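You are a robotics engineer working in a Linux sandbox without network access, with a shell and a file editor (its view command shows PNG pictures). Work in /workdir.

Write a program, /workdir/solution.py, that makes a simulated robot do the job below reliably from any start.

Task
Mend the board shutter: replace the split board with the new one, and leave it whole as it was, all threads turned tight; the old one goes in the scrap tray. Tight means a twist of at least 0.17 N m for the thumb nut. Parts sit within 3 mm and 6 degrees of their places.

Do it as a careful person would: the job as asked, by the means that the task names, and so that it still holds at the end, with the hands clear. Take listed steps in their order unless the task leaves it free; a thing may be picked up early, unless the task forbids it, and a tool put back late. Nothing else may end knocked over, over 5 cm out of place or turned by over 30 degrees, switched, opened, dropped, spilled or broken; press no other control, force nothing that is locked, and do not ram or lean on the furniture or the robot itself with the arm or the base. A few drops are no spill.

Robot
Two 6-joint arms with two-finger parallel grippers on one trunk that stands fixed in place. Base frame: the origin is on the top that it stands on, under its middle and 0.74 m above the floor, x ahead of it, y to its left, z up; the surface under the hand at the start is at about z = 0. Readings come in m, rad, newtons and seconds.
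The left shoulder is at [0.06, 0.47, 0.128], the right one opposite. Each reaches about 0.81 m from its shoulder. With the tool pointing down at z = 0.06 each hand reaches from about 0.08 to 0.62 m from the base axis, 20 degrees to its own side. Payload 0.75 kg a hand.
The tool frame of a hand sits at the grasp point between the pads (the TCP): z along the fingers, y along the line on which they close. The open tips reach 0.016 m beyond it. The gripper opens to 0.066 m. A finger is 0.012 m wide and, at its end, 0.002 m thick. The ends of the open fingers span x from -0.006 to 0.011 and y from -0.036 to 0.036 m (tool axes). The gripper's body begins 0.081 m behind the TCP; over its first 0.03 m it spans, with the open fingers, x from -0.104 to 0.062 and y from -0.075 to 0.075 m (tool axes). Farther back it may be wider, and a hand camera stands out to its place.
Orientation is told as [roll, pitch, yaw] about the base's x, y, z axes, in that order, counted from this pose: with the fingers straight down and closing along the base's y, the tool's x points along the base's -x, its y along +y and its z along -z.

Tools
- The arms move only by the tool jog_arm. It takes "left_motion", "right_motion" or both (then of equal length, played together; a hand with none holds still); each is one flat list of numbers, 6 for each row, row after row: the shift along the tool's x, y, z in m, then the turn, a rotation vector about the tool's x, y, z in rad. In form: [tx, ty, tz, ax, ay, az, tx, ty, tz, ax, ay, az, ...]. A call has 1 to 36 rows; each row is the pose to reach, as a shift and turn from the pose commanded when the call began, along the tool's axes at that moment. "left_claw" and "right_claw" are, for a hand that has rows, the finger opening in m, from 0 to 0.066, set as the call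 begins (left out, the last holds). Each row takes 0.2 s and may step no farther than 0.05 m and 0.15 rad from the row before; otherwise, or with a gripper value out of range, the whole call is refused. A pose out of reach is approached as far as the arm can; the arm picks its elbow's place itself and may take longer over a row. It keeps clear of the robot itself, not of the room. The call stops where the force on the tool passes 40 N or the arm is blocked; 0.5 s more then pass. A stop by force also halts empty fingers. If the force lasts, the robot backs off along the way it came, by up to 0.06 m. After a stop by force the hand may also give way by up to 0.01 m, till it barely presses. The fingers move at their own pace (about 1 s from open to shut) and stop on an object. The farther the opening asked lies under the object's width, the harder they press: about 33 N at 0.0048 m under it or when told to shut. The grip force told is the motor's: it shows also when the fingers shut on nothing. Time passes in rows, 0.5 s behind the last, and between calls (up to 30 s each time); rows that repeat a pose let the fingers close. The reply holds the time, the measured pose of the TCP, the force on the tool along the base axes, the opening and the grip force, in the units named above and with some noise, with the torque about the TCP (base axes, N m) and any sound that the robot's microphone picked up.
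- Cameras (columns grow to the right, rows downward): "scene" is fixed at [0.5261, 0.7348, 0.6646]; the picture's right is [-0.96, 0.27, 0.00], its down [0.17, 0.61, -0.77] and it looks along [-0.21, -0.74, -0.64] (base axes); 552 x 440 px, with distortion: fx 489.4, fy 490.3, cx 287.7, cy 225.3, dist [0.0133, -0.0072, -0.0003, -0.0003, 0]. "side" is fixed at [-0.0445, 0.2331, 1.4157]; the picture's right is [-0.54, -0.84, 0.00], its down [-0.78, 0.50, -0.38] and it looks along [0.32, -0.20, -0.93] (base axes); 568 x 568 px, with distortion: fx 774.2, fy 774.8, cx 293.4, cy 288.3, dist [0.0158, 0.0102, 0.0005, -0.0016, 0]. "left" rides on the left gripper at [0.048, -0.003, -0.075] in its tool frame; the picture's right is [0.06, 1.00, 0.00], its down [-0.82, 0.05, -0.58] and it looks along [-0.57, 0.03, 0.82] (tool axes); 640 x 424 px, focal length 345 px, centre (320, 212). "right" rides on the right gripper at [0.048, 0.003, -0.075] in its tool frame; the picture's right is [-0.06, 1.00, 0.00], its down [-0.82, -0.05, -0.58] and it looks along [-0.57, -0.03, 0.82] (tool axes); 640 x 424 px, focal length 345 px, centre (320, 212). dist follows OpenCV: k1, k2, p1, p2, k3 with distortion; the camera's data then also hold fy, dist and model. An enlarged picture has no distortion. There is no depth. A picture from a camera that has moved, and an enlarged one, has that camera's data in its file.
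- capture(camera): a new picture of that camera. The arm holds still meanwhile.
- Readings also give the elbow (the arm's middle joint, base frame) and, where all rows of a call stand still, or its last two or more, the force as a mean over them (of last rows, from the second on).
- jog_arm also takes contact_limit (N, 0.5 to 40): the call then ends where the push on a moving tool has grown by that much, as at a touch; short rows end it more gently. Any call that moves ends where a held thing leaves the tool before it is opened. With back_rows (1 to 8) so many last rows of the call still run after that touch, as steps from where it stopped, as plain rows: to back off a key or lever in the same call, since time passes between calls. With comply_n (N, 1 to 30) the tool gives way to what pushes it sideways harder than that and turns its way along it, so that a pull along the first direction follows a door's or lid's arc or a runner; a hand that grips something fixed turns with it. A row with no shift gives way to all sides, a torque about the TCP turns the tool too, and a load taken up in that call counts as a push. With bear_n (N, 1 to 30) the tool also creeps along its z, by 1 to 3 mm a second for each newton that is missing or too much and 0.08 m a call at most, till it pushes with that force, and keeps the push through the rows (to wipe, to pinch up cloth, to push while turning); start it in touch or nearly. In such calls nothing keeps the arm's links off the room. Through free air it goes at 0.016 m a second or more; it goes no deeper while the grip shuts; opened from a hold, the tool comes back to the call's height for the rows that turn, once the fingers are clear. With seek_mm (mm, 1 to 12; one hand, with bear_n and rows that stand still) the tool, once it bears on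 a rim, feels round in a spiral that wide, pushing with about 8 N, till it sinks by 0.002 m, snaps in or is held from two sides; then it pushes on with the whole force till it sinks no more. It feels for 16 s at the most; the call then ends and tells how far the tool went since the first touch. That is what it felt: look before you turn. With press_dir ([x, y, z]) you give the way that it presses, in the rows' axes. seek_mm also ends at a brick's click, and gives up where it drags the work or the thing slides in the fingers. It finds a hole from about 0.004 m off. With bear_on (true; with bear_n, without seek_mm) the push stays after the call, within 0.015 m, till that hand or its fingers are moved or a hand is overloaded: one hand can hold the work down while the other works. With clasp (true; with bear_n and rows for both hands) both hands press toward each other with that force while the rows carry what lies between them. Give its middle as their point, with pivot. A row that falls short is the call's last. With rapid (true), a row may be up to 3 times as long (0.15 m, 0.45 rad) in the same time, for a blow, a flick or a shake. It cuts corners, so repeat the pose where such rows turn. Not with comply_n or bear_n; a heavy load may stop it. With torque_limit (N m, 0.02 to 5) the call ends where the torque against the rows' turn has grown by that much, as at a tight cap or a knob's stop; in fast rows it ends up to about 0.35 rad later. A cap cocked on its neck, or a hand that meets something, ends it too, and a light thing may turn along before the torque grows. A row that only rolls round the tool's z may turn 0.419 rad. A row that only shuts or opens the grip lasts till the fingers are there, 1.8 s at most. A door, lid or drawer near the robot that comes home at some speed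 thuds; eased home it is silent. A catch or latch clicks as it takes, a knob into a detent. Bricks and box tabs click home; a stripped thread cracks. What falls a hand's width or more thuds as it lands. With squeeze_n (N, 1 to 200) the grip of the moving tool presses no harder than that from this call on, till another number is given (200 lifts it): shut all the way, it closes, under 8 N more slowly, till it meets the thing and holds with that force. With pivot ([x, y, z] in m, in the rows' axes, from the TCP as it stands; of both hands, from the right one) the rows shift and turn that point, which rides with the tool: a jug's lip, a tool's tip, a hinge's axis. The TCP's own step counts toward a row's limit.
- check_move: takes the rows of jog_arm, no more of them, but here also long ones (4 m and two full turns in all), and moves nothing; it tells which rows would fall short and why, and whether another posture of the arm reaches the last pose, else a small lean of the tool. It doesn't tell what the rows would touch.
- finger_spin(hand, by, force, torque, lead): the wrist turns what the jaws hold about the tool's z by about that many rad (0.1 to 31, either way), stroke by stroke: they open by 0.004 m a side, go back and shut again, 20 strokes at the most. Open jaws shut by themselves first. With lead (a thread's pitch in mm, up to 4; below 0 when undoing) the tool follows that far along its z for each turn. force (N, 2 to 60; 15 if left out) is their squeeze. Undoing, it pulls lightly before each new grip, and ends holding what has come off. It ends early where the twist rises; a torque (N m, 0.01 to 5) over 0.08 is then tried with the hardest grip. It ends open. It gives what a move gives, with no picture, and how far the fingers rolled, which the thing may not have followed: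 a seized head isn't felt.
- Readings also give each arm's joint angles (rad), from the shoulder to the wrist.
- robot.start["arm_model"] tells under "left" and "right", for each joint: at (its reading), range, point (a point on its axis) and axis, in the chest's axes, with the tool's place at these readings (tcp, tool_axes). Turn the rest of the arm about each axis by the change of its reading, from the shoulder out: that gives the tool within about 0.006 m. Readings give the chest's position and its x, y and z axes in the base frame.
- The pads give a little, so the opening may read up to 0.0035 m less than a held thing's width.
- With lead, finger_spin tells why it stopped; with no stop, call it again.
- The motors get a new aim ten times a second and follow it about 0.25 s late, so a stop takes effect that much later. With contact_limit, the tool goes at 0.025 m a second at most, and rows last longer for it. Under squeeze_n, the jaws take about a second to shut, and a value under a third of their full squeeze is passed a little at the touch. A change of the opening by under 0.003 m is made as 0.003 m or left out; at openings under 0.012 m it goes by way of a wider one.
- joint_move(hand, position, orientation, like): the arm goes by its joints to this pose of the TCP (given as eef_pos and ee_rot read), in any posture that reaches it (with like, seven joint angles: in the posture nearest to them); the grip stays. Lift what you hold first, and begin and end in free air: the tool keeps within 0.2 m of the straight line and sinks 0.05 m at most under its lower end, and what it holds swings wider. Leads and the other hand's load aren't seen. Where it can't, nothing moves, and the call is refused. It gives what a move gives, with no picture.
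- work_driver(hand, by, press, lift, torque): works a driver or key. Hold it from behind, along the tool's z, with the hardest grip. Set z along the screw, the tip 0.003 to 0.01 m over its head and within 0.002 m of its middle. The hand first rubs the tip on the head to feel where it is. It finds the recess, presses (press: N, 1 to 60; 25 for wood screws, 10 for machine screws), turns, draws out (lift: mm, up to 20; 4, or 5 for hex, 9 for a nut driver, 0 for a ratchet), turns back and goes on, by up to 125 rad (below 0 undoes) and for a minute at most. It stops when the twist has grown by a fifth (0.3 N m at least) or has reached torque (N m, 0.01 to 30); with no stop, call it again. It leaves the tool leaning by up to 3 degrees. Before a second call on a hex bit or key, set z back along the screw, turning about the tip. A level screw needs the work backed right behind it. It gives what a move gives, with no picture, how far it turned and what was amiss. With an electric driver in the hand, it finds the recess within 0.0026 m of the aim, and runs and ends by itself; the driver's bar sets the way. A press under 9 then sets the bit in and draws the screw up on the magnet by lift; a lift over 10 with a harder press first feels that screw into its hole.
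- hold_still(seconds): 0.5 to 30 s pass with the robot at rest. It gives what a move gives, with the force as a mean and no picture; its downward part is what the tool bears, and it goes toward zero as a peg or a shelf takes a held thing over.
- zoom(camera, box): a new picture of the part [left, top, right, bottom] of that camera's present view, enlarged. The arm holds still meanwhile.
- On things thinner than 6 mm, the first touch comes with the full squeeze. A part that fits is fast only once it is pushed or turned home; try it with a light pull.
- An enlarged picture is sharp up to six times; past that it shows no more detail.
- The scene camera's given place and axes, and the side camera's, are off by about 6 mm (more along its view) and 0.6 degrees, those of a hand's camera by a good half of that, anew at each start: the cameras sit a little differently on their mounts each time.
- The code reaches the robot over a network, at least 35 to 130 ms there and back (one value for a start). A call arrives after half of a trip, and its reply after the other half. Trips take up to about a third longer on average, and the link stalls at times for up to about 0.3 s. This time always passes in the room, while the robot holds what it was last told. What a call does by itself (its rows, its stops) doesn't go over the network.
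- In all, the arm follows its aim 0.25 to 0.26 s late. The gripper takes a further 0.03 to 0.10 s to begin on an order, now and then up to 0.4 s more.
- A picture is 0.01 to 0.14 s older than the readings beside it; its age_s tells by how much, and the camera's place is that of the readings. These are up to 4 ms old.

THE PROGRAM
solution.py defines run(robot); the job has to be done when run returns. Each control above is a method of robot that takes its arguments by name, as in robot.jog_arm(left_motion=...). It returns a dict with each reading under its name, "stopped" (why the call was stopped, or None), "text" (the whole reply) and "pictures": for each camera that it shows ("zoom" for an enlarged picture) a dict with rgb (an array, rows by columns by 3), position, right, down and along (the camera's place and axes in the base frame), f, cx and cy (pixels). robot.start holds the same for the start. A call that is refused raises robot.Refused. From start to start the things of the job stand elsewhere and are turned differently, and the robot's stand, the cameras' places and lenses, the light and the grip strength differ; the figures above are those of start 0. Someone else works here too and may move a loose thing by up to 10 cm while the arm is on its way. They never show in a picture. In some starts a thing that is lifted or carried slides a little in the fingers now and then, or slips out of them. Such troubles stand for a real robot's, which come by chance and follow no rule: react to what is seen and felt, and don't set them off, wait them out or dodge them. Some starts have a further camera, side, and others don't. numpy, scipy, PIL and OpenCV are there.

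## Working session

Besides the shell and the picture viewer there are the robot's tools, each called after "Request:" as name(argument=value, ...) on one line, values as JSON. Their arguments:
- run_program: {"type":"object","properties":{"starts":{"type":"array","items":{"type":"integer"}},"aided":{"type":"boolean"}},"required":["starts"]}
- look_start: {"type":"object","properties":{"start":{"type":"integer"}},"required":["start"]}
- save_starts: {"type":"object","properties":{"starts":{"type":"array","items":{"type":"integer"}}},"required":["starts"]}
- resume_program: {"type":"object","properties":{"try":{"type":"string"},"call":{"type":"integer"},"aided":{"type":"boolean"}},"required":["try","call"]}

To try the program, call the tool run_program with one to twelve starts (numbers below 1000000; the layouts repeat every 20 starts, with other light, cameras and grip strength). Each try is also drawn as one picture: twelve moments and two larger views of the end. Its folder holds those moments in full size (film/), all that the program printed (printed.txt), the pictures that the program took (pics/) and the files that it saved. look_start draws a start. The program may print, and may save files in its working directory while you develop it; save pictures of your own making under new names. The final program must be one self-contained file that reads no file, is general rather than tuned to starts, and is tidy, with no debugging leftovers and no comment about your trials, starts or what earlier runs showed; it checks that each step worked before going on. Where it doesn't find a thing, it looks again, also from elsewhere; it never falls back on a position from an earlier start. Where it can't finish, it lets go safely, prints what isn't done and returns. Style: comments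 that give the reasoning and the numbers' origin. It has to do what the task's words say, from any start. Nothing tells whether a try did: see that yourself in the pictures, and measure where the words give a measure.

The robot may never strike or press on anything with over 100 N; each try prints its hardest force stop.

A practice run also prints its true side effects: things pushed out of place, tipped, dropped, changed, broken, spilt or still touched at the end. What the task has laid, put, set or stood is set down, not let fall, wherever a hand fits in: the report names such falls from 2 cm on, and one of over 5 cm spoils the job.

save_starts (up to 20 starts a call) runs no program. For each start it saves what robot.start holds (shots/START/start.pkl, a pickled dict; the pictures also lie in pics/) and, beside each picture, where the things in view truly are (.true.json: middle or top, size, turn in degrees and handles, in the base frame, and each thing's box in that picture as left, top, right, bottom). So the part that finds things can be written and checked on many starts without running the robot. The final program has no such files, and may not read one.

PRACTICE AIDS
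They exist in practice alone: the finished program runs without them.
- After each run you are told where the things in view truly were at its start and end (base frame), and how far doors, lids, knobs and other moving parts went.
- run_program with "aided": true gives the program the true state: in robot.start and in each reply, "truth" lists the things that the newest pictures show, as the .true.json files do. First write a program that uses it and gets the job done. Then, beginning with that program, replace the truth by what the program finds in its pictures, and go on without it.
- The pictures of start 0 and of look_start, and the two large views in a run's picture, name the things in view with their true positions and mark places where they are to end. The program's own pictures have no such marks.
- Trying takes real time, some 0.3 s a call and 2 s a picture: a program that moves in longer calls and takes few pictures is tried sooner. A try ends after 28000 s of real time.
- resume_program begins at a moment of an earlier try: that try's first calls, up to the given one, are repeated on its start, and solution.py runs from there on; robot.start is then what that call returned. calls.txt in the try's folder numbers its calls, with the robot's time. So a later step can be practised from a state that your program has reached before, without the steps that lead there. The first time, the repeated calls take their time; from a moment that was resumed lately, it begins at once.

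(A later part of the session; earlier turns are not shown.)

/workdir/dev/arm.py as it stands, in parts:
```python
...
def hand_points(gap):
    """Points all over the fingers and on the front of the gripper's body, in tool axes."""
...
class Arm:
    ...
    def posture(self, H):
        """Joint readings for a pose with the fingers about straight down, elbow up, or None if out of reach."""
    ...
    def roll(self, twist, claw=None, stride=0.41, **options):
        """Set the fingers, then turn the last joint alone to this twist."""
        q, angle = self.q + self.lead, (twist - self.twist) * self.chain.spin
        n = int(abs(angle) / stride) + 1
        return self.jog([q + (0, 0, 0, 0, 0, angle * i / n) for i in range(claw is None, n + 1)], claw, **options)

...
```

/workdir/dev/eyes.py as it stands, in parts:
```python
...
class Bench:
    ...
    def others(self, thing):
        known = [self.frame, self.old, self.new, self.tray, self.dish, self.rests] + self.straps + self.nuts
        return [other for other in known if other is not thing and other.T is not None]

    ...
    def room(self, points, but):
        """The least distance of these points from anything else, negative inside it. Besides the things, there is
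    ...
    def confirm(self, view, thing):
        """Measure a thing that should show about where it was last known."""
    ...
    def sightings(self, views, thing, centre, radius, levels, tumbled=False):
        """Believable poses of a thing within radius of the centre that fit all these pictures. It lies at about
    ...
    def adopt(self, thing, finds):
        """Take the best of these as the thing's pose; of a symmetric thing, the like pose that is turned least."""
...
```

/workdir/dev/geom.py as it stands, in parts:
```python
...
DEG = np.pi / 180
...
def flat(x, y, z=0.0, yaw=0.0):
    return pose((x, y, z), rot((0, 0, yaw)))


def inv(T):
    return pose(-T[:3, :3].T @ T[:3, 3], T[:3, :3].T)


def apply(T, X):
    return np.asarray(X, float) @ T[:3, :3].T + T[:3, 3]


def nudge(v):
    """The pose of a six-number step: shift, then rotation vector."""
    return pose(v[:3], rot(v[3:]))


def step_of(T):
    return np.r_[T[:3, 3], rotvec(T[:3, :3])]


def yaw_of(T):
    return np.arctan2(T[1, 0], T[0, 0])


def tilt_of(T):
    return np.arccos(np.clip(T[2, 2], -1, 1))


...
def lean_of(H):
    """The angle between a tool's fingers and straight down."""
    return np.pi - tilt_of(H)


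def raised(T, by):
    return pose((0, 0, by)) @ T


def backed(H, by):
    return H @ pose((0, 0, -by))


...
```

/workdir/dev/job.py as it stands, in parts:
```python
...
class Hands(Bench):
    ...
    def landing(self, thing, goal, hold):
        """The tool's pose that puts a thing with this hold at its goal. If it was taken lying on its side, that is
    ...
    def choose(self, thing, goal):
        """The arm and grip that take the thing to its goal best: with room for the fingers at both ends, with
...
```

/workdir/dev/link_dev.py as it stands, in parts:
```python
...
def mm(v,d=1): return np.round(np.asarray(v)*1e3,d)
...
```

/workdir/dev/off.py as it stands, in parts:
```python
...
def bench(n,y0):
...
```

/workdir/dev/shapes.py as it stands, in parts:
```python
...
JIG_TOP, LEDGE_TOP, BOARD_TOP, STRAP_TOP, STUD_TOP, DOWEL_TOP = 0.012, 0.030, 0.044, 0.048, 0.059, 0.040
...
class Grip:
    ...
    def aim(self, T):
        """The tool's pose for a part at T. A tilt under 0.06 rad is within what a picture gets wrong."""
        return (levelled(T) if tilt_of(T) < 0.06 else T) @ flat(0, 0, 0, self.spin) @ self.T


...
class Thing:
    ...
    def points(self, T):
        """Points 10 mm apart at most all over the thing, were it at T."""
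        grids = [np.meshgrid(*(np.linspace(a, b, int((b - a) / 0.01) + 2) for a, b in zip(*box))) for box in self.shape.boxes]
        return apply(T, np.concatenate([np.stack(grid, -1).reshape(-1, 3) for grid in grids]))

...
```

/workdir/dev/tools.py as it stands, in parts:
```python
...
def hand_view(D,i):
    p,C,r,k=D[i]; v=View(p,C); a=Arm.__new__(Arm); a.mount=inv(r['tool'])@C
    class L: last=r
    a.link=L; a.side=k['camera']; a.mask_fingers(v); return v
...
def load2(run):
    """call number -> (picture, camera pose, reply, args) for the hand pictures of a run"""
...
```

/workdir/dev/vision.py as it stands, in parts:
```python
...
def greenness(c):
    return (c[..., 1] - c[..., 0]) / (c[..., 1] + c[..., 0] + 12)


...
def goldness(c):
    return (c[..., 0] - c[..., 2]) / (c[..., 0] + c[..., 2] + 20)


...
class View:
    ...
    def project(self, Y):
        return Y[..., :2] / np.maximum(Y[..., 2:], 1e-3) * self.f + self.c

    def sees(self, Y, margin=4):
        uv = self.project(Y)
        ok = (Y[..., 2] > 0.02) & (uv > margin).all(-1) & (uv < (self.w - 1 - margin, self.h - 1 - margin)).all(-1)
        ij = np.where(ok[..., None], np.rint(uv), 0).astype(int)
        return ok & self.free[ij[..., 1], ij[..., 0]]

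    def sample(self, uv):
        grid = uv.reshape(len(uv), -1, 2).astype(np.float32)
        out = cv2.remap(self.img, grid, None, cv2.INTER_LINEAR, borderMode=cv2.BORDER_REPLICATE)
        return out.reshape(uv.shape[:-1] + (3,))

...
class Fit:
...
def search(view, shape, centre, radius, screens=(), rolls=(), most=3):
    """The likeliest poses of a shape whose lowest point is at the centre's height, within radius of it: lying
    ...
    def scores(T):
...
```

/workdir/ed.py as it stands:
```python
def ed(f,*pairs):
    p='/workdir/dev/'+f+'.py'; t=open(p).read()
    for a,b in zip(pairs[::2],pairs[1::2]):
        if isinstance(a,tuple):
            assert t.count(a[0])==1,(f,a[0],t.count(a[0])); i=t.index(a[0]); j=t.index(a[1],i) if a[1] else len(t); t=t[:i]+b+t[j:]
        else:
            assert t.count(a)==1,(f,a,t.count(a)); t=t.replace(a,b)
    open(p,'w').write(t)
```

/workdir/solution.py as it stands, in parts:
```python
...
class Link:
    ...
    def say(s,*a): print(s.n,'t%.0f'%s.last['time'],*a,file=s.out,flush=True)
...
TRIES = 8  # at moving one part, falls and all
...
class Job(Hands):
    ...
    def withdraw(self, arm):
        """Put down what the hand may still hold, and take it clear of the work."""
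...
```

View /workdir/v/m.png

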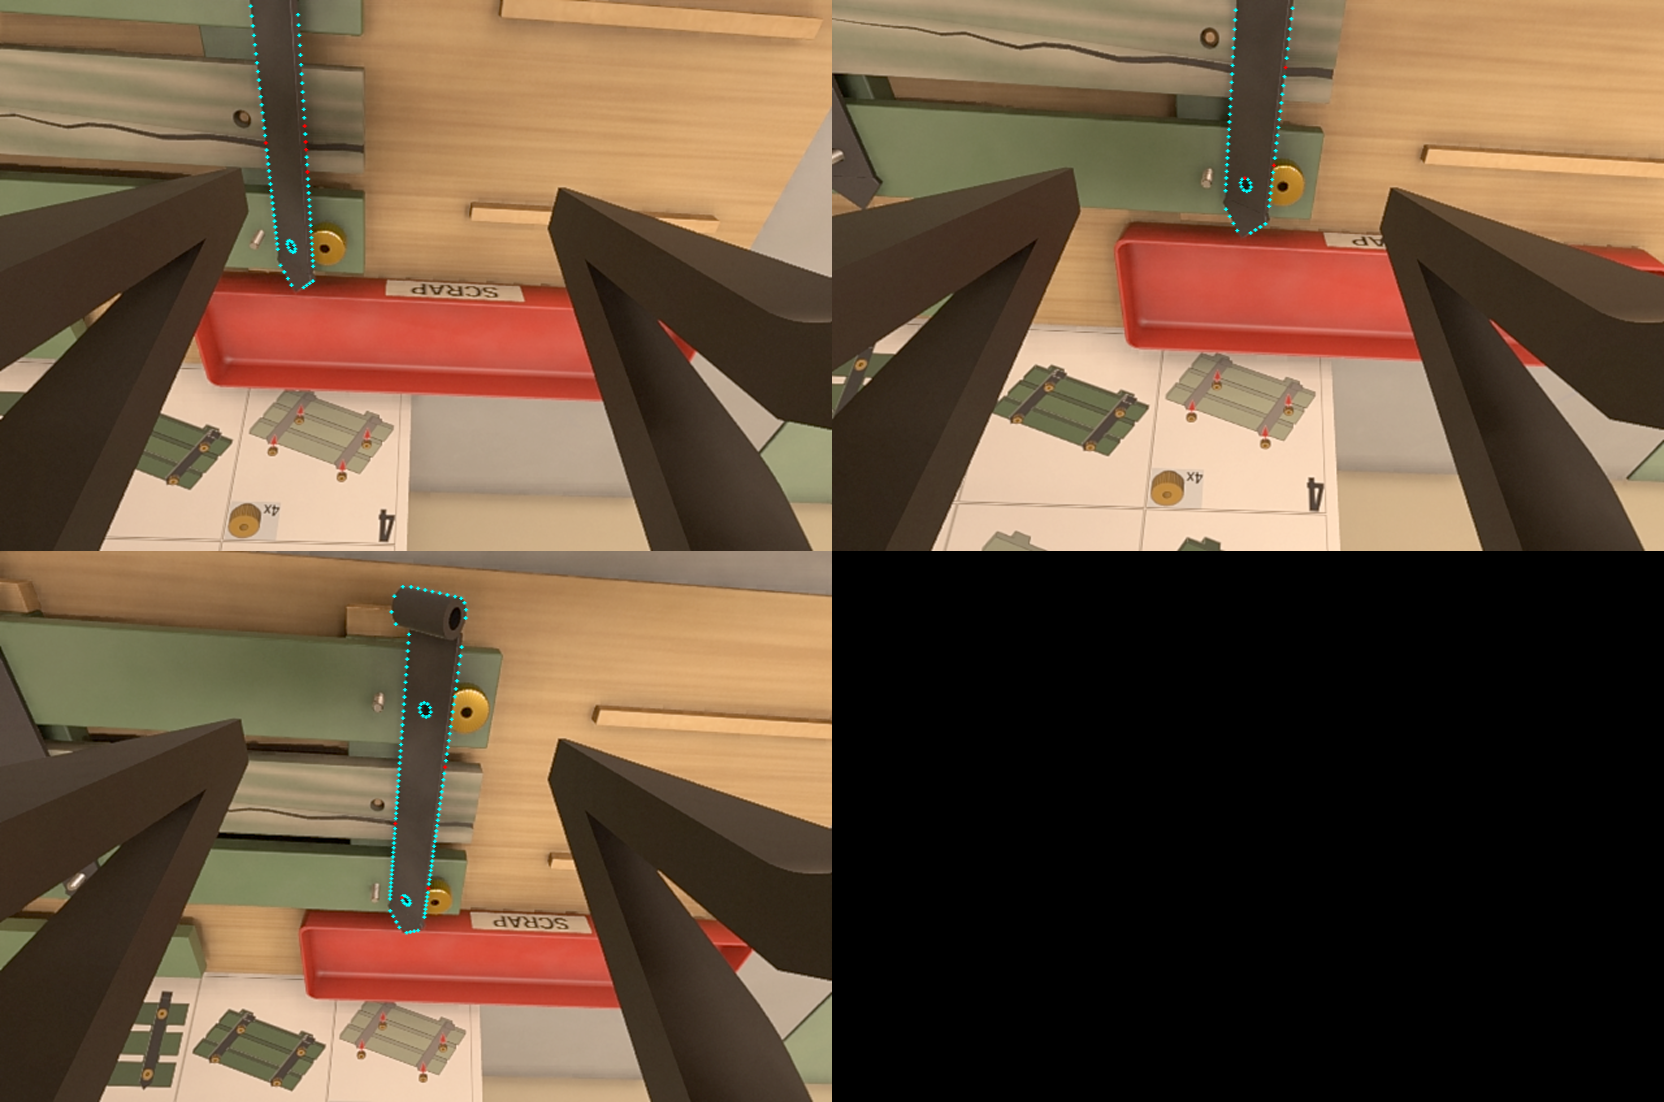

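```bash
cd /workdir; cat > /tmp/a.py <<'E'
from dev.off import *
def sat(c): return (c.max(-1)-c.min(-1))/(c.max(-1)+12)
for n in range(12):
    D,log=load2('013_start%d'%n)
    ks=[k for k in D if k<30 and 'camera' in D[k][3] and 'box' not in D[k][3]]
    for side in('left','right'):
        out={}
        for k in ks:
            if D[k][3]['camera']!=side: continue
            v=hand_view(D,k); s=1 if side=='left' else -1
            P={'iron':[(x,s*.105+dy,.048) for x in np.r_[-.105,-.095,np.arange(-.045,.046,.01),.095] for dy in(-.008,0,.008)],
               'gold':[(x+.008*np.cos(a),s*.105+.008*np.sin(a),.064) for x in(-.071,.071) for a in np.arange(8)*np.pi/4],
               'green':[(x,y,.044) for x in(-.071,.071) for y in np.arange(-.06,.061,.02)],
               'old':[(x,y,.044) for x in(-.015,.0,.015) for y in np.arange(-.06,.061,.02)],
               'wood':[(x,s*y,.012) for x in(-.03,0,.03) for y in(.2,.21,.22)]}
            for name,X in P.items():
                Y=apply(inv(v.camera),X); ok=v.sees(Y)
                if ok.any(): out.setdefault(name,[]).append(v.sample(v.project(Y[ok])[:,None])[:,0])
        print(n,side[0],*['%s b%d-%d g%.2f y%.2f s%.2f|'%(a,*np.percentile(c.mean(1),(10,90)),np.median(greenness(c)),np.percentile(goldness(c),10 if a=='gold' else 90),np.percentile(sat(c),10 if a=='gold' else 90)) for a,c in((a,np.concatenate(c)) for a,c in out.items())])
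E
python3 - < /tmp/a.py
```

```text
0 l iron b45-65 g-0.06 y0.15 s0.25| gold b63-111 g-0.19 y0.64 s0.77| green b52-89 g0.06 y0.20 s0.39| old b94-119 g-0.03 y0.20 s0.33| wood b96-139 g-0.14 y0.39 s0.56|
0 r iron b44-85 g-0.08 y0.19 s0.31| gold b54-96 g-0.21 y0.65 s0.78| green b104-119 g0.04 y0.17 s0.35| old b116-150 g-0.04 y0.20 s0.33| wood b92-142 g-0.15 y0.42 s0.58|
1 l iron b49-61 g-0.07 y0.16 s0.27| gold b63-94 g-0.21 y0.67 s0.79| green b57-88 g0.04 y0.21 s0.37| old b94-113 g-0.05 y0.22 s0.36| wood b104-136 g-0.15 y0.41 s0.57|
1 r iron b39-85 g-0.07 y0.19 s0.31| gold b49-98 g-0.21 y0.63 s0.77| green b96-119 g0.05 y0.16 s0.35| old b110-143 g-0.03 y0.19 s0.32| wood b128-142 g-0.14 y0.38 s0.54|
2 l iron b56-66 g-0.06 y0.13 s0.22| gold b67-119 g-0.19 y0.54 s0.70| green b54-90 g0.06 y0.19 s0.36| old b97-121 g-0.03 y0.19 s0.31| wood b117-147 g-0.14 y0.38 s0.55|
2 r iron b48-97 g-0.06 y0.17 s0.28| gold b55-100 g-0.19 y0.64 s0.77| green b114-137 g0.05 y0.15 s0.35| old b134-169 g-0.02 y0.18 s0.30| wood b92-164 g-0.14 y0.41 s0.57|
3 l iron b65-77 g-0.08 y0.16 s0.26| gold b92-130 g-0.21 y0.65 s0.78| green b65-108 g0.03 y0.22 s0.37| old b118-140 g-0.05 y0.21 s0.35| wood b131-165 g-0.16 y0.41 s0.58|
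3 r iron b46-92 g-0.06 y0.16 s0.26| gold b50-96 g-0.20 y0.64 s0.77| green b105-135 g0.05 y0.14 s0.34| old b130-165 g-0.02 y0.18 s0.30| wood b148-157 g-0.13 y0.36 s0.52|
4 l iron b54-68 g-0.06 y0.13 s0.23| gold b71-100 g-0.19 y0.65 s0.78| green b61-100 g0.06 y0.18 s0.35| old b107-131 g-0.02 y0.19 s0.32| wood b125-148 g-0.14 y0.39 s0.55|
4 r iron b40-83 g-0.10 y0.20 s0.33| gold b49-96 g-0.23 y0.65 s0.78| green b97-112 g0.02 y0.18 s0.35| old b113-144 g-0.06 y0.22 s0.35| wood b124-142 g-0.17 y0.40 s0.57|
5 l iron b49-62 g-0.10 y0.18 s0.30| gold b68-99 g-0.23 y0.68 s0.80| green b53-91 g0.01 y0.24 s0.38| old b100-118 g-0.07 y0.24 s0.39| wood b117-141 g-0.18 y0.42 s0.59|
5 r iron b37-85 g-0.05 y0.14 s0.24| gold b45-93 g-0.19 y0.63 s0.76| green b90-117 g0.07 y0.13 s0.32| old b114-145 g-0.01 y0.16 s0.28| wood b119-140 g-0.12 y0.36 s0.52|
6 l iron b45-62 g-0.07 y0.16 s0.26| gold b64-91 g-0.21 y0.68 s0.80| green b52-94 g0.05 y0.21 s0.38| old b105-126 g-0.04 y0.21 s0.34| wood b99-134 g-0.15 y0.39 s0.55|
6 r iron b39-86 g-0.08 y0.19 s0.31| gold b48-96 g-0.22 y0.65 s0.78| green b100-120 g0.03 y0.17 s0.35| old b120-146 g-0.04 y0.21 s0.34| wood b119-127 g-0.15 y0.39 s0.56|
7 l iron b60-72 g-0.07 y0.14 s0.24| gold b88-126 g-0.20 y0.64 s0.77| green b60-99 g0.04 y0.20 s0.36| old b108-133 g-0.04 y0.20 s0.33| wood b127-148 g-0.16 y0.39 s0.55|
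7 r iron b45-91 g-0.09 y0.20 s0.32| gold b49-95 g-0.23 y0.66 s0.79| green b104-131 g0.03 y0.18 s0.36| old b124-160 g-0.05 y0.22 s0.36| wood b90-153 g-0.16 y0.44 s0.60|
8 l iron b55-71 g-0.08 y0.16 s0.28| gold b78-126 g-0.21 y0.66 s0.78| green b56-98 g0.04 y0.21 s0.38| old b111-134 g-0.05 y0.22 s0.35| wood b110-150 g-0.15 y0.42 s0.58|
8 r iron b45-89 g-0.06 y0.17 s0.28| gold b51-101 g-0.21 y0.62 s0.76| green b102-120 g0.04 y0.16 s0.35| old b119-151 g-0.03 y0.19 s0.31| wood b118-147 g-0.14 y0.38 s0.54|
9 l iron b55-73 g-0.06 y0.14 s0.24| gold b81-112 g-0.19 y0.66 s0.79| green b67-110 g0.05 y0.18 s0.37| old b116-139 g-0.03 y0.20 s0.33| wood b113-167 g-0.14 y0.39 s0.55|
9 r iron b43-77 g-0.07 y0.17 s0.29| gold b52-94 g-0.21 y0.62 s0.76| green b99-118 g0.04 y0.16 s0.35| old b114-145 g-0.04 y0.20 s0.33| wood b116-125 g-0.14 y0.38 s0.54|
10 l iron b53-69 g-0.06 y0.14 s0.25| gold b74-109 g-0.20 y0.65 s0.78| green b56-97 g0.06 y0.19 s0.38| old b104-123 g-0.03 y0.20 s0.33| wood b109-152 g-0.14 y0.39 s0.56|
10 r iron b39-79 g-0.05 y0.19 s0.32| gold b49-94 g-0.20 y0.63 s0.76| green b102-130 g0.06 y0.16 s0.37| old b128-162 g-0.02 y0.20 s0.33| wood b119-126 g-0.12 y0.38 s0.55|
11 l iron b51-67 g-0.07 y0.14 s0.23| gold b65-100 g-0.20 y0.65 s0.78| green b59-96 g0.05 y0.18 s0.35| old b103-124 g-0.04 y0.20 s0.32| wood b108-148 g-0.14 y0.39 s0.55|
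11 r iron b42-81 g-0.06 y0.17 s0.29| gold b47-97 g-0.20 y0.62 s0.75| green b90-112 g0.06 y0.15 s0.34| old b111-144 g-0.02 y0.18 s0.31| wood b114-136 g-0.13 y0.38 s0.54|
```

```bash
cd /workdir; cat > /tmp/e.py <<'E'
from ed import ed
ed('vision',
'''def contrast(kind, inside, outside):''',
'''# The colours that iron and brass can have, with room for a colour cast. Goldness is about 0.15 on iron, 0.4 on
# bare wood and 0.65 on brass; greenness is about 0.05 on the paint, -0.07 on iron and -0.5 on the red tray.
SURFACES = {
    'iron': lambda c: (goldness(c) < 0.28) & (greenness(c) < 0.01) & (c.mean(-1) < 125),
    'gold': lambda c: (goldness(c) > 0.45) & (greenness(c) > -0.35),
}


def contrast(kind, inside, outside):''',
'''            step = contrast(kind, np.roll(colour, d, (0, 1)), np.roll(colour, -d, (0, 1)))
''','''            inside = np.roll(colour, d, (0, 1))
            step = contrast(kind, inside, np.roll(colour, -d, (0, 1)))
            if kind in SURFACES:
                step[~SURFACES[kind](inside)] = -1
''',
'''            poses.append((best[tuple(peak)], flat(*(peak - n) * cell) @ turned[which[tuple(peak)]]))
    return [T for _, T in sorted(poses, key=lambda scored: -scored[0])[:most + len(rolls)]]''',
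'''            poses.append(flat(*(peak - n) * cell) @ turned[which[tuple(peak)]])
            search.scores.append(best[tuple(peak)])  # dev
    return poses''',
'''    poses = []
''','''    poses = []
    search.scores = []  # dev
''')
ed('eyes',
'''        """Whether enough of the outline was found, and not on something else of the same make."""''',
'''        """Whether enough of the outline was found, not in mid-air, and not on something else of the same make."""''',
'''        twins = [other''','''        if self.room(thing.points(found.T), thing) > 0.018:  # the new board's own rests lift it by 12 mm
            return False
        twins = [other''')
E
python3 - < /tmp/e.py
cat > /tmp/a.py <<'E'
from dev.off import *
job=bench(5,-.055)
for t in job.nuts: t.T=flat(t.place[0,3],np.sign(t.place[1,3])*.148,BOARD_TOP)
D,log=load2('013_start5'); views=[hand_view(D,i) for i in(198,200,202)]
t=job.straps[0]
for v in views:
    print('view')
    Ts=search(v,t.shape,np.r_[0,.19,BOARD_TOP],.17,job.others(t),t.shape.rolls)
    for k in np.argsort(search.scores)[::-1][:5]: T=Ts[k]; print('  %.2f'%search.scores[k],mm(T[:3,3],0),round(yaw_of(T)/DEG),round(tilt_of(T)/DEG))
t0=time.time()
finds=job.sightings(views,t,(0,.19),.17,(.016,BOARD_TOP),True); print(time.time()-t0)
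job.adopt(t,finds); print(mm(step_of(t.T))); job.choose(t,t.rest)
D,log=load2('013_start4'); v=hand_view(D,325); t.T=flat(.0012,.1043,.0487); job.confirm(v,t)
E
python3 - < /tmp/a.py
```

```text
view
  0.60 [ -6. 133.  59.] -6 57
  0.60 [-36. 133.  44.] 178 0
  0.60 [-36. 130.  52.] -180 29
  0.59 [  9. 130.  44.] 0 0
  0.58 [  0. 130.  52.] 0 29
view
  0.70 [15. 34. 59.] 93 57
  0.68 [15. 61. 59.] 93 57
  0.68 [45. 58. 62.] 89 86
  0.67 [15. 22. 59.] -85 57
  0.67 [42. 37. 62.] 91 86
view
  0.80 [ -3. 130.  59.] 0 57
  0.78 [  3. 130.  52.] 0 29
  0.78 [  0. 124.  52.] 0 29
  0.77 [  9. 130.  44.] 0 0
  0.77 [ -3. 127.  62.] 0 180
  scan left strap [('0.96', 278, 41, -0.0, 131.0, 55.0, 40), ('0.96', 278, 41, -0.0, 131.0, 55.0, 40), ('0.96', 278, 41, -0.0, 131.0, 55.0, 40)]
21.12247085571289
[ -0.  131.4  54.6 706.3  -9.5 -18.2]
  chose left cost 11.85 grip 42 [-32.5  23.    2. ] lean 50 90 room 8.8
  confirm left strap 0.95 87 change [ 0.1 -0.  -3.9  0.7 11.9  6.9] at [  1.3 104.3  44.8   0.7  11.9   6.9]
```

```bash
cd /workdir; cat > /tmp/a.py <<'E'
from dev.off import *
job=bench(5,-.055)
for t in job.nuts: t.T=flat(t.place[0,3],np.sign(t.place[1,3])*.148,BOARD_TOP)
t=job.straps[0]; t.T=nudge(np.array([ -0,131.4,54.6,706.3,-9.5,-18.2])*1e-3)
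for i,g in enumerate(t.shape.grips):
    s=g.aim(t.T); e=job.landing(t,t.rest,inv(g.T))
    if lean_of(s)<55*DEG:
        hand=np.r_[hand_points(g.opening), hand_points(g.width)]
        print(i,mm(g.T[:3,3]),round(g.cost,1),round(lean_of(s)/DEG),mm(job.room(apply(s,hand),t)),mm(job.room(apply(e,hand),t)),[a.posture(s) is not None for a in job.arms])
E
python3 - < /tmp/a.py
```

```text
0 [-32.5   0.   12. ] 0.0 40 -1.3 4.0 [True, True]
1 [-32.5   0.   14.5] 1.0 40 -0.2 6.5 [True, True]
2 [-28.5   0.   12. ] 0.2 40 -4.0 4.0 [True, True]
3 [-28.5   0.   14.5] 1.2 40 -2.6 6.5 [True, True]
4 [-36.5   0.   12. ] 0.2 40 -2.6 4.0 [True, True]
5 [-36.5   0.   14.5] 1.2 40 -2.6 6.5 [True, True]
6 [-23.5   0.   12. ] 0.4 40 -6.4 4.0 [True, True]
7 [-23.5   0.   14.5] 1.4 40 -6.0 6.5 [True, True]
8 [-41.5   0.   12. ] 0.4 40 -6.5 4.0 [True, True]
9 [-41.5   0.   14.5] 1.4 40 -4.6 5.0 [True, True]
10 [-16.5   0.   12. ] 0.6 40 -6.6 4.0 [True, True]
11 [-16.5   0.   14.5] 1.6 40 -6.0 6.5 [True, True]
12 [-48.5   0.   12. ] 0.6 40 -6.5 -1.9 [True, True]
13 [-48.5   0.   14.5] 1.6 40 -4.6 -1.5 [True, True]
42 [-32.5  23.    2. ] 0.0 50 8.8 21.0 [True, False]
43 [-32.5  25.5   2. ] 1.0 50 10.3 22.6 [True, False]
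44 [-28.5  23.    2. ] 0.2 50 8.5 23.6 [True, False]
45 [-28.5  25.5   2. ] 1.2 50 10.1 25.3 [True, False]
46 [-36.5  23.    2. ] 0.2 50 9.4 18.6 [True, False]
47 [-36.5  25.5   2. ] 1.2 50 9.9 20.3 [True, False]
48 [-23.5  23.    2. ] 0.4 50 8.5 23.6 [True, False]
49 [-23.5  25.5   2. ] 1.4 50 10.1 25.7 [True, False]
50 [-41.5  23.    2. ] 0.4 50 4.7 16.4 [True, False]
51 [-41.5  25.5   2. ] 1.4 50 4.9 18.4 [True, False]
52 [-16.5  23.    2. ] 0.6 50 8.5 23.6 [True, False]
53 [-16.5  25.5   2. ] 1.6 50 10.1 25.7 [True, False]
54 [-48.5  23.    2. ] 0.6 50 -1.8 15.6 [True, False]
55 [-48.5  25.5   2. ] 1.6 50 -1.3 17.7 [True, False]
```

```bash
cd /workdir; cat > /tmp/a.py <<'E'
from dev.off import *
job=bench(5,-.055)
for t in job.nuts: t.T=flat(t.place[0,3],np.sign(t.place[1,3])*.148,BOARD_TOP)
t=job.straps[0]; t.T=nudge(np.array([ -0,131.4,54.6,706.3,-9.5,-18.2])*1e-3)
g=t.shape.grips[1]; s=g.aim(t.T); e=job.landing(t,t.rest,inv(g.T))
a=job.arms[0]; print(a.chain.range.round(2))
for H in(s,backed(s,.02),backed(s,.04),raised(s,.04),e,backed(e,.04)): print([None if a.posture(H) is None else a.posture(H).round(2) for a in job.arms])
E
python3 - < /tmp/a.py
```

```text
[[-3.05  3.05]
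 [-1.82  1.22]
 [ 0.03  3.11]
 [-3.05  3.05]
 [-1.83  2.2 ]
 [-3.05  3.05]]
[array([ 1.2 ,  0.91,  0.82, -0.28,  2.06,  1.13]), array([1.11, 0.49, 1.59, 0.63, 0.49, 0.64])]
[array([ 1.21,  0.98,  0.63, -0.3 ,  2.18,  1.11]), array([1.09, 0.43, 1.63, 0.63, 0.51, 0.65])]
[None, array([1.08, 0.38, 1.67, 0.62, 0.53, 0.65])]
[array([ 1.2 ,  0.89,  0.73, -0.3 ,  2.17,  1.1 ]), array([1.11, 0.43, 1.54, 0.53, 0.58, 0.76])]
[array([ 0.77, -0.  ,  2.27,  0.  ,  0.87,  0.77]), None]
[array([ 0.77, -0.09,  2.21,  0.  ,  1.02,  0.77]), None]
```

```bash
cd /workdir; cat > dev/head.py <<'E'
"""Mend the board shutter: take off the four thumb nuts and the two straps, lay the split board in the scrap tray,
fit the new board over the dowels, put the straps back over their studs, and screw the nuts down tight.

The arms are soft, and their readings are millimetres and degrees off, while the holes have under a millimetre of
play. So every picture from a hand is matched, edge by edge, to the two sound boards; that tells where the hand
truly is, and an error model of each arm is learnt from it. The same picture tells how a part sits in the fingers.
After each step a picture has to show the part where it belongs. One that has slipped or been moved is looked for,
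and taken up anew. Lengths are in m, angles in rad.
"""
E
cat > dev/link.py <<'E'
from dev.geom import *


class Link:
    """The robot, and its newest readings."""

    def __init__(self, robot):
        self.robot, self.last = robot, dict(robot.start)

    def call(self, name, **arguments):
        reply = getattr(self.robot, name)(**arguments)
        self.last.update(reply)
        return reply
E
cat > dev/run.py <<'E'
from dev.job import *


def run(robot):
    job = Job(robot)
    troubles = (Trouble, Lost, robot.Refused)
    steps = job.steps()
    try:
        while steps:
            _, step, *parts = steps[0]
            step(*parts)
            del steps[0]
        print('The shutter is mended, and the split board lies in the scrap tray.')
    except troubles as why:
        print('Stopped: %s. Not done: %s.' % (why, '; '.join(what for what, *_ in steps)))
    for arm in job.arms:
        try:
            job.withdraw(arm)
        except troubles as why:
            print('The %s hand could not be taken clear: %s.' % (arm.side, why))
E
cat > build.py <<'E'
import sys,re
final=sys.argv[1]=='final'
mods='head geom link vision shapes arm eyes job run' if final else 'geom link_dev vision shapes arm eyes job run_dev'
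out=''
for m in mods.split():
    t=re.sub(r'^from dev\..*\n','',open(f'dev/{m}.py').read(),flags=re.M)
    if final: t=re.sub(r'^.*  # dev\n','',t,flags=re.M)
    out+=t
open('solution.py','w').write(out)
compile(out,'solution.py','exec')
print(len(out.split('\n')),'lines',sys.argv[1])
E
echo 'python3 build.py ${1:-dev}' > mk
cat > /tmp/e.py <<'E'
from ed import ed
ed('job','for attempt in range(TRIES):  # dev','for _ in range(TRIES):',
'''            except Lost as why:  # dev
                self.link.say('LOST', thing.name, why)  # dev''','''            except Lost:
                self.link.say('LOST', thing.name, __import__('sys').exc_info()[1])  # dev''')
E
python3 - < /tmp/e.py; ./mk final; grep -n "say\|mm(\|debug" solution.py; ./mk dev; sed -i 's/PRESSED (.\*?) (\\d+) \\\[/PRESSED (.*?) (\\d+) \\[/' rep.py; rm -f ck/*; cat dev/cfg.json
```

```text
1565 lines final
1641 lines dev
{"seed":0,"p":{"Nut":0,"Strap":0,"Board":0},"drops":1,"until":99}
```

Request:
run_program(starts=[4,5,7,2])

```text
start 4: the program ran to its end; ended at 1099 s after 521 calls; force stops 0; side effects: none; picture: runs/014_start4/film.png
truly, at the start (base frame, m): new board middle [0.471, -0.225, 0.031], turned -90.0 degrees; strap hinge middle [0.289, 0.1, 0.053], turned -90.0 degrees; strap hinge middle [0.289, -0.11, 0.053], turned -90.0 degrees; thumb nut middle [0.229, 0.1, 0.056], turned -90.0 degrees; thumb nut middle [0.371, 0.1, 0.056], turned -90.0 degrees; thumb nut middle [0.229, -0.11, 0.056], turned -90.0 degrees; thumb nut middle [0.371, -0.11, 0.056], turned -90.0 degrees; split board middle [0.3, -0.005, 0.037], turned -90.0 degrees; scrap top [0.47, 0.23, 0.016], turned -90.0 degrees; board shutter middle [0.3, -0.005, 0.036], turned -90.0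 degrees; repair jig board middle [0.346, -0.005, 0.012], turned -90.0 degrees; nut dish middle [0.3, -0.315, 0.019], turned -90.0 degrees; scrap tray middle [0.47, 0.23, 0.027], turned -90.0 degrees; leaflet middle [0.626, -0.005, 0.133], turned -90.0 degrees
truly, at the end (base frame, m): new board middle [0.299, -0.006, 0.037], turned -90.0 degrees; strap hinge middle [0.288, 0.099, 0.053], turned -90.0 degrees; strap hinge middle [0.288, -0.109, 0.053], turned -90.0 degrees; thumb nut middle [0.229, 0.1, 0.056], turned 144.0 degrees; thumb nut middle [0.371, 0.1, 0.056], turned 143.0 degrees; thumb nut middle [0.228, -0.11, 0.056], turned 9.0 degrees; thumb nut middle [0.37, -0.11, 0.056], turned 51.0 degrees; split board middle [0.472, 0.232, 0.023], turned -90.0 degrees; scrap top [0.47, 0.23, 0.016], turned -90.0 degrees; nut dish middle [0.3, -0.315, 0.019], turned -90.0 degrees; scrap tray middle [0.47, 0.23, 0.027], turned -90.0 degrees
done at 1099.0

start 5: the program ran to its end; ended at 1186 s after 547 calls; force stops 0; side effects: none; picture: runs/014_start5/film.png
truly, at the start (base frame, m): new board middle [0.471, -0.275, 0.031], turned -90.0 degrees; strap hinge middle [0.289, 0.05, 0.053], turned -90.0 degrees; strap hinge middle [0.289, -0.16, 0.053], turned -90.0 degrees; thumb nut middle [0.229, 0.05, 0.056], turned -90.0 degrees; thumb nut middle [0.371, 0.05, 0.056], turned -90.0 degrees; thumb nut middle [0.229, -0.16, 0.056], turned -90.0 degrees; thumb nut middle [0.371, -0.16, 0.056], turned -90.0 degrees; split board middle [0.3, -0.055, 0.037], turned -90.0 degrees; scrap top [0.47, 0.18, 0.016], turned -90.0 degrees; board shutter middle [0.3, -0.055, 0.036], turned -90.0 degrees; nut dish middle [0.3, -0.365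, 0.019], turned -90.0 degrees; scrap tray middle [0.47, 0.18, 0.027], turned -90.0 degrees; repair jig board middle [0.346, -0.055, 0.012], turned -90.0 degrees; leaflet middle [0.626, -0.055, 0.133], turned -90.0 degrees
truly, at the end (base frame, m): new board middle [0.299, -0.055, 0.037], turned -90.0 degrees; strap hinge middle [0.29, 0.049, 0.053], turned -91.0 degrees; strap hinge middle [0.289, -0.159, 0.053], turned -90.0 degrees; thumb nut middle [0.23, 0.05, 0.056], turned 142.0 degrees; thumb nut middle [0.372, 0.049, 0.056], turned 142.0 degrees; thumb nut middle [0.228, -0.16, 0.056], turned 29.0 degrees; thumb nut middle [0.37, -0.161, 0.056], turned 54.0 degrees; split board middle [0.475, 0.181, 0.023], turned -90.0 degrees; scrap top [0.471, 0.18, 0.016], turned -90.0 degrees; nut dish middle [0.3, -0.365, 0.019], turned -90.0 degrees; scrap tray middle [0.471, 0.18, 0.027], turned -90.0 degrees; board shutter middle [0.3, -0.055, 0.036], turned -90.0 degrees; repair jig board middle [0.346, -0.055, 0.012], turned -90.0 degrees
done at 1186.0

start 7: the program ran to its end; ended at 1138 s after 554 calls; force stops 0; side effects: none; picture: runs/014_start7/film.png
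truly, at the start (base frame, m): new board middle [0.471, -0.275, 0.031], turned -90.0 degrees; strap hinge middle [0.289, 0.05, 0.053], turned -90.0 degrees; strap hinge middle [0.289, -0.16, 0.053], turned -90.0 degrees; thumb nut middle [0.229, 0.05, 0.056], turned -90.0 degrees; thumb nut middle [0.371, 0.05, 0.056], turned -90.0 degrees; thumb nut middle [0.229, -0.16, 0.056], turned -90.0 degrees; thumb nut middle [0.371, -0.16, 0.056], turned -90.0 degrees; split board middle [0.3, -0.055, 0.037], turned -90.0 degrees; scrap top [0.47, 0.18, 0.016], turned -90.0 degrees; board shutter middle [0.3, -0.055, 0.036], turned -90.0 degrees; repair jig board middle [0.346, -0.055, 0.012], turned -90.0 degrees; nut dish middle [0.3, -0.365, 0.019], turned -90.0 degrees; scrap tray middle [0.47, 0.18, 0.027], turned -90.0 degrees; leaflet middle [0.626, -0.055, 0.133], turned -90.0 degrees
truly, at the end (base frame, m): new board middle [0.3, -0.055, 0.037], turned -90.0 degrees; strap hinge middle [0.288, 0.049, 0.053], turned -90.0 degrees; strap hinge middle [0.288, -0.161, 0.053], turned -90.0 degrees; thumb nut middle [0.229, 0.05, 0.056], turned 144.0 degrees; thumb nut middle [0.371, 0.05, 0.056], turned 146.0 degrees; thumb nut middle [0.228, -0.16, 0.056], turned 9.0 degrees; thumb nut middle [0.37, -0.16, 0.056], turned 57.0 degrees; split board middle [0.471, 0.18, 0.023], turned -90.0 degrees; scrap top [0.47, 0.18, 0.016], turned -90.0 degrees; nut dish middle [0.3, -0.365, 0.019], turned -90.0 degrees; roller sleeve middle [0.327, 0.682, 0.056], turned -90.0 degrees; paint caddy middle [0.311, 0.755, 0.036], turned -90.0 degrees; scrap tray middle [0.47, 0.18, 0.027], turned -90.0 degrees; board shutter middle [0.3, -0.055, 0.036], turned -90.0 degrees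; repair jig board middle [0.346, -0.055, 0.012], turned -90.0 degrees
done at 1138.4

start 2: the program ran to its end; ended at 1343 s after 591 calls; force stops 0; side effects: none; picture: runs/014_start2/film.png
truly, at the start (base frame, m): new board middle [0.471, -0.225, 0.031], turned -90.0 degrees; strap hinge middle [0.289, 0.1, 0.053], turned -90.0 degrees; strap hinge middle [0.289, -0.11, 0.053], turned -90.0 degrees; thumb nut middle [0.229, 0.1, 0.056], turned -90.0 degrees; thumb nut middle [0.371, 0.1, 0.056], turned -90.0 degrees; thumb nut middle [0.229, -0.11, 0.056], turned -90.0 degrees; thumb nut middle [0.371, -0.11, 0.056], turned -90.0 degrees; split board middle [0.3, -0.005, 0.037], turned -90.0 degrees; scrap top [0.47, 0.23, 0.016], turned -90.0 degrees; board shutter middle [0.3, -0.005, 0.036], turned -90.0 degrees; repair jig board middle [0.346, -0.005, 0.012], turned -90.0 degrees; scrap tray middle [0.47, 0.23, 0.027], turned -90.0 degrees; nut dish middle [0.3, -0.315, 0.019], turned -90.0 degrees; leaflet middle [0.626, -0.005, 0.133], turned -90.0 degrees
truly, at the end (base frame, m): new board middle [0.299, -0.005, 0.037], turned -90.0 degrees; strap hinge middle [0.288, 0.1, 0.053], turned -91.0 degrees; strap hinge middle [0.288, -0.11, 0.053], turned -90.0 degrees; thumb nut middle [0.229, 0.1, 0.056], turned 124.0 degrees; thumb nut middle [0.371, 0.1, 0.056], turned 145.0 degrees; thumb nut middle [0.229, -0.11, 0.056], turned 8.0 degrees; thumb nut middle [0.371, -0.11, 0.056], turned 27.0 degrees; split board middle [0.472, 0.232, 0.023], turned -90.0 degrees; scrap top [0.47, 0.23, 0.016], turned -90.0 degrees; nut dish middle [0.3, -0.315, 0.019], turned -90.0 degrees; roller sleeve middle [0.327, 0.732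, 0.056], turned -90.0 degrees; scrap tray middle [0.47, 0.23, 0.027], turned -90.0 degrees; paint caddy middle [0.311, 0.805, 0.036], turned -90.0 degrees; board shutter middle [0.3, -0.005, 0.036], turned -90.0 degrees
done at 1343.3
```

```bash
cd /workdir; python3 rep.py 014 220; cat runs/014_start2/printed.txt | tail -3
```

```text
##### runs/014_start2 done at 1343.3
129 t341    ! jog_arm stopped in row 8 (left hand): the held thing left the tool; the commanded pose is now the measured one
129 t341 LOST near left nut the fingers are 0 mm apart
146 t378    ! jog_arm stopped in row 8 (left hand): the held thing left the tool; the commanded pose is now the measured one
146 t378 LOST near left nut the fingers are 0 mm apart
248 t633    ! jog_arm stopped in row 9 (left hand): the held thing left the tool; the commanded pose is now the measured one
248 t633 LOST left strap the fingers are 0 mm apart
321 t790   confirm new board 1.00 115 change [ 3.6 -0.5  0.   5.3  1.2 -2.6] at [ 170.6 -218.7   24.7   -5.    -0.9   -6. ]
presses [1, 1, 1, 1, 1, 2, 1]
##### runs/014_start4 done at 1099.0
97 t245   fix left 0.98 131 px 12.7 surprise [ 0.4  3.3 -0.5] [2.3 0.1 5.6] at [-69.3 108.3 100.3]
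237 t547   confirm new board 1.00 115 change [ 4.8 -3.7 -2.3 -6.4 -6.1  1.1] at [ 172.1 -221.    25.2   -1.8    7.    -2.6]
presses [1, 1, 1, 1, 1, 2, 2]
##### runs/014_start5 done at 1186.0
138 t350   fix left 0.62 35 px 7.0 surprise [ 0.2 -3.3  0.1] [0.5 1.4 0. ] at [ 73.1 106.  112.4]
180 t450   fix left 0.68 25 px 7.1 surprise [ 1.7 -0.7  2.1] [-0.9 -1.3  1.7] at [-65.6 296.3 218.4]
211 t504    ! jog_arm stopped in row 8 (right hand): the held thing left the tool; the commanded pose is now the measured one
211 t504 LOST right strap the fingers are 0 mm apart
215 t510   fix right 0.67 61 px 7.2 surprise [ 0.3  0.2 -0.3] [-1.4  1.1  0.3] at [ -63.2 -187.9  220.1]
251 t594   hold split board 0.92 70 change [ -0.1   0.1   0.4  -0.  -67.2  -2.5] hold [  -24.5     0.    -19.4    52.8   -52.8 -1567.6] gap 0.0542
264 t626   confirm new board 1.00 114 change [ 3.8  3.5 -1.  -7.   2.4  1.7] at [ 170.  -222.    24.4   -0.1    6.3    0.4]
490 t1069   fix right 0.09 162 px 3.8 surprise [0.2 0.2 0.5] [-0.9  0.6  0.1] at [-69.7 -60.4 105.4]
presses [1, 1, 1, 1, 1, 1, 1]
##### runs/014_start7 done at 1138.4
242 t550   confirm new board 0.98 116 change [ 0.  -4.5  0.4 -9.6 -2.5 -1.7] at [ 171.9 -219.3   25.6   -4.4    3.     0.7]
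presses [1, 1, 3, 2, 1, 1, 1]
done at 1343.3
```

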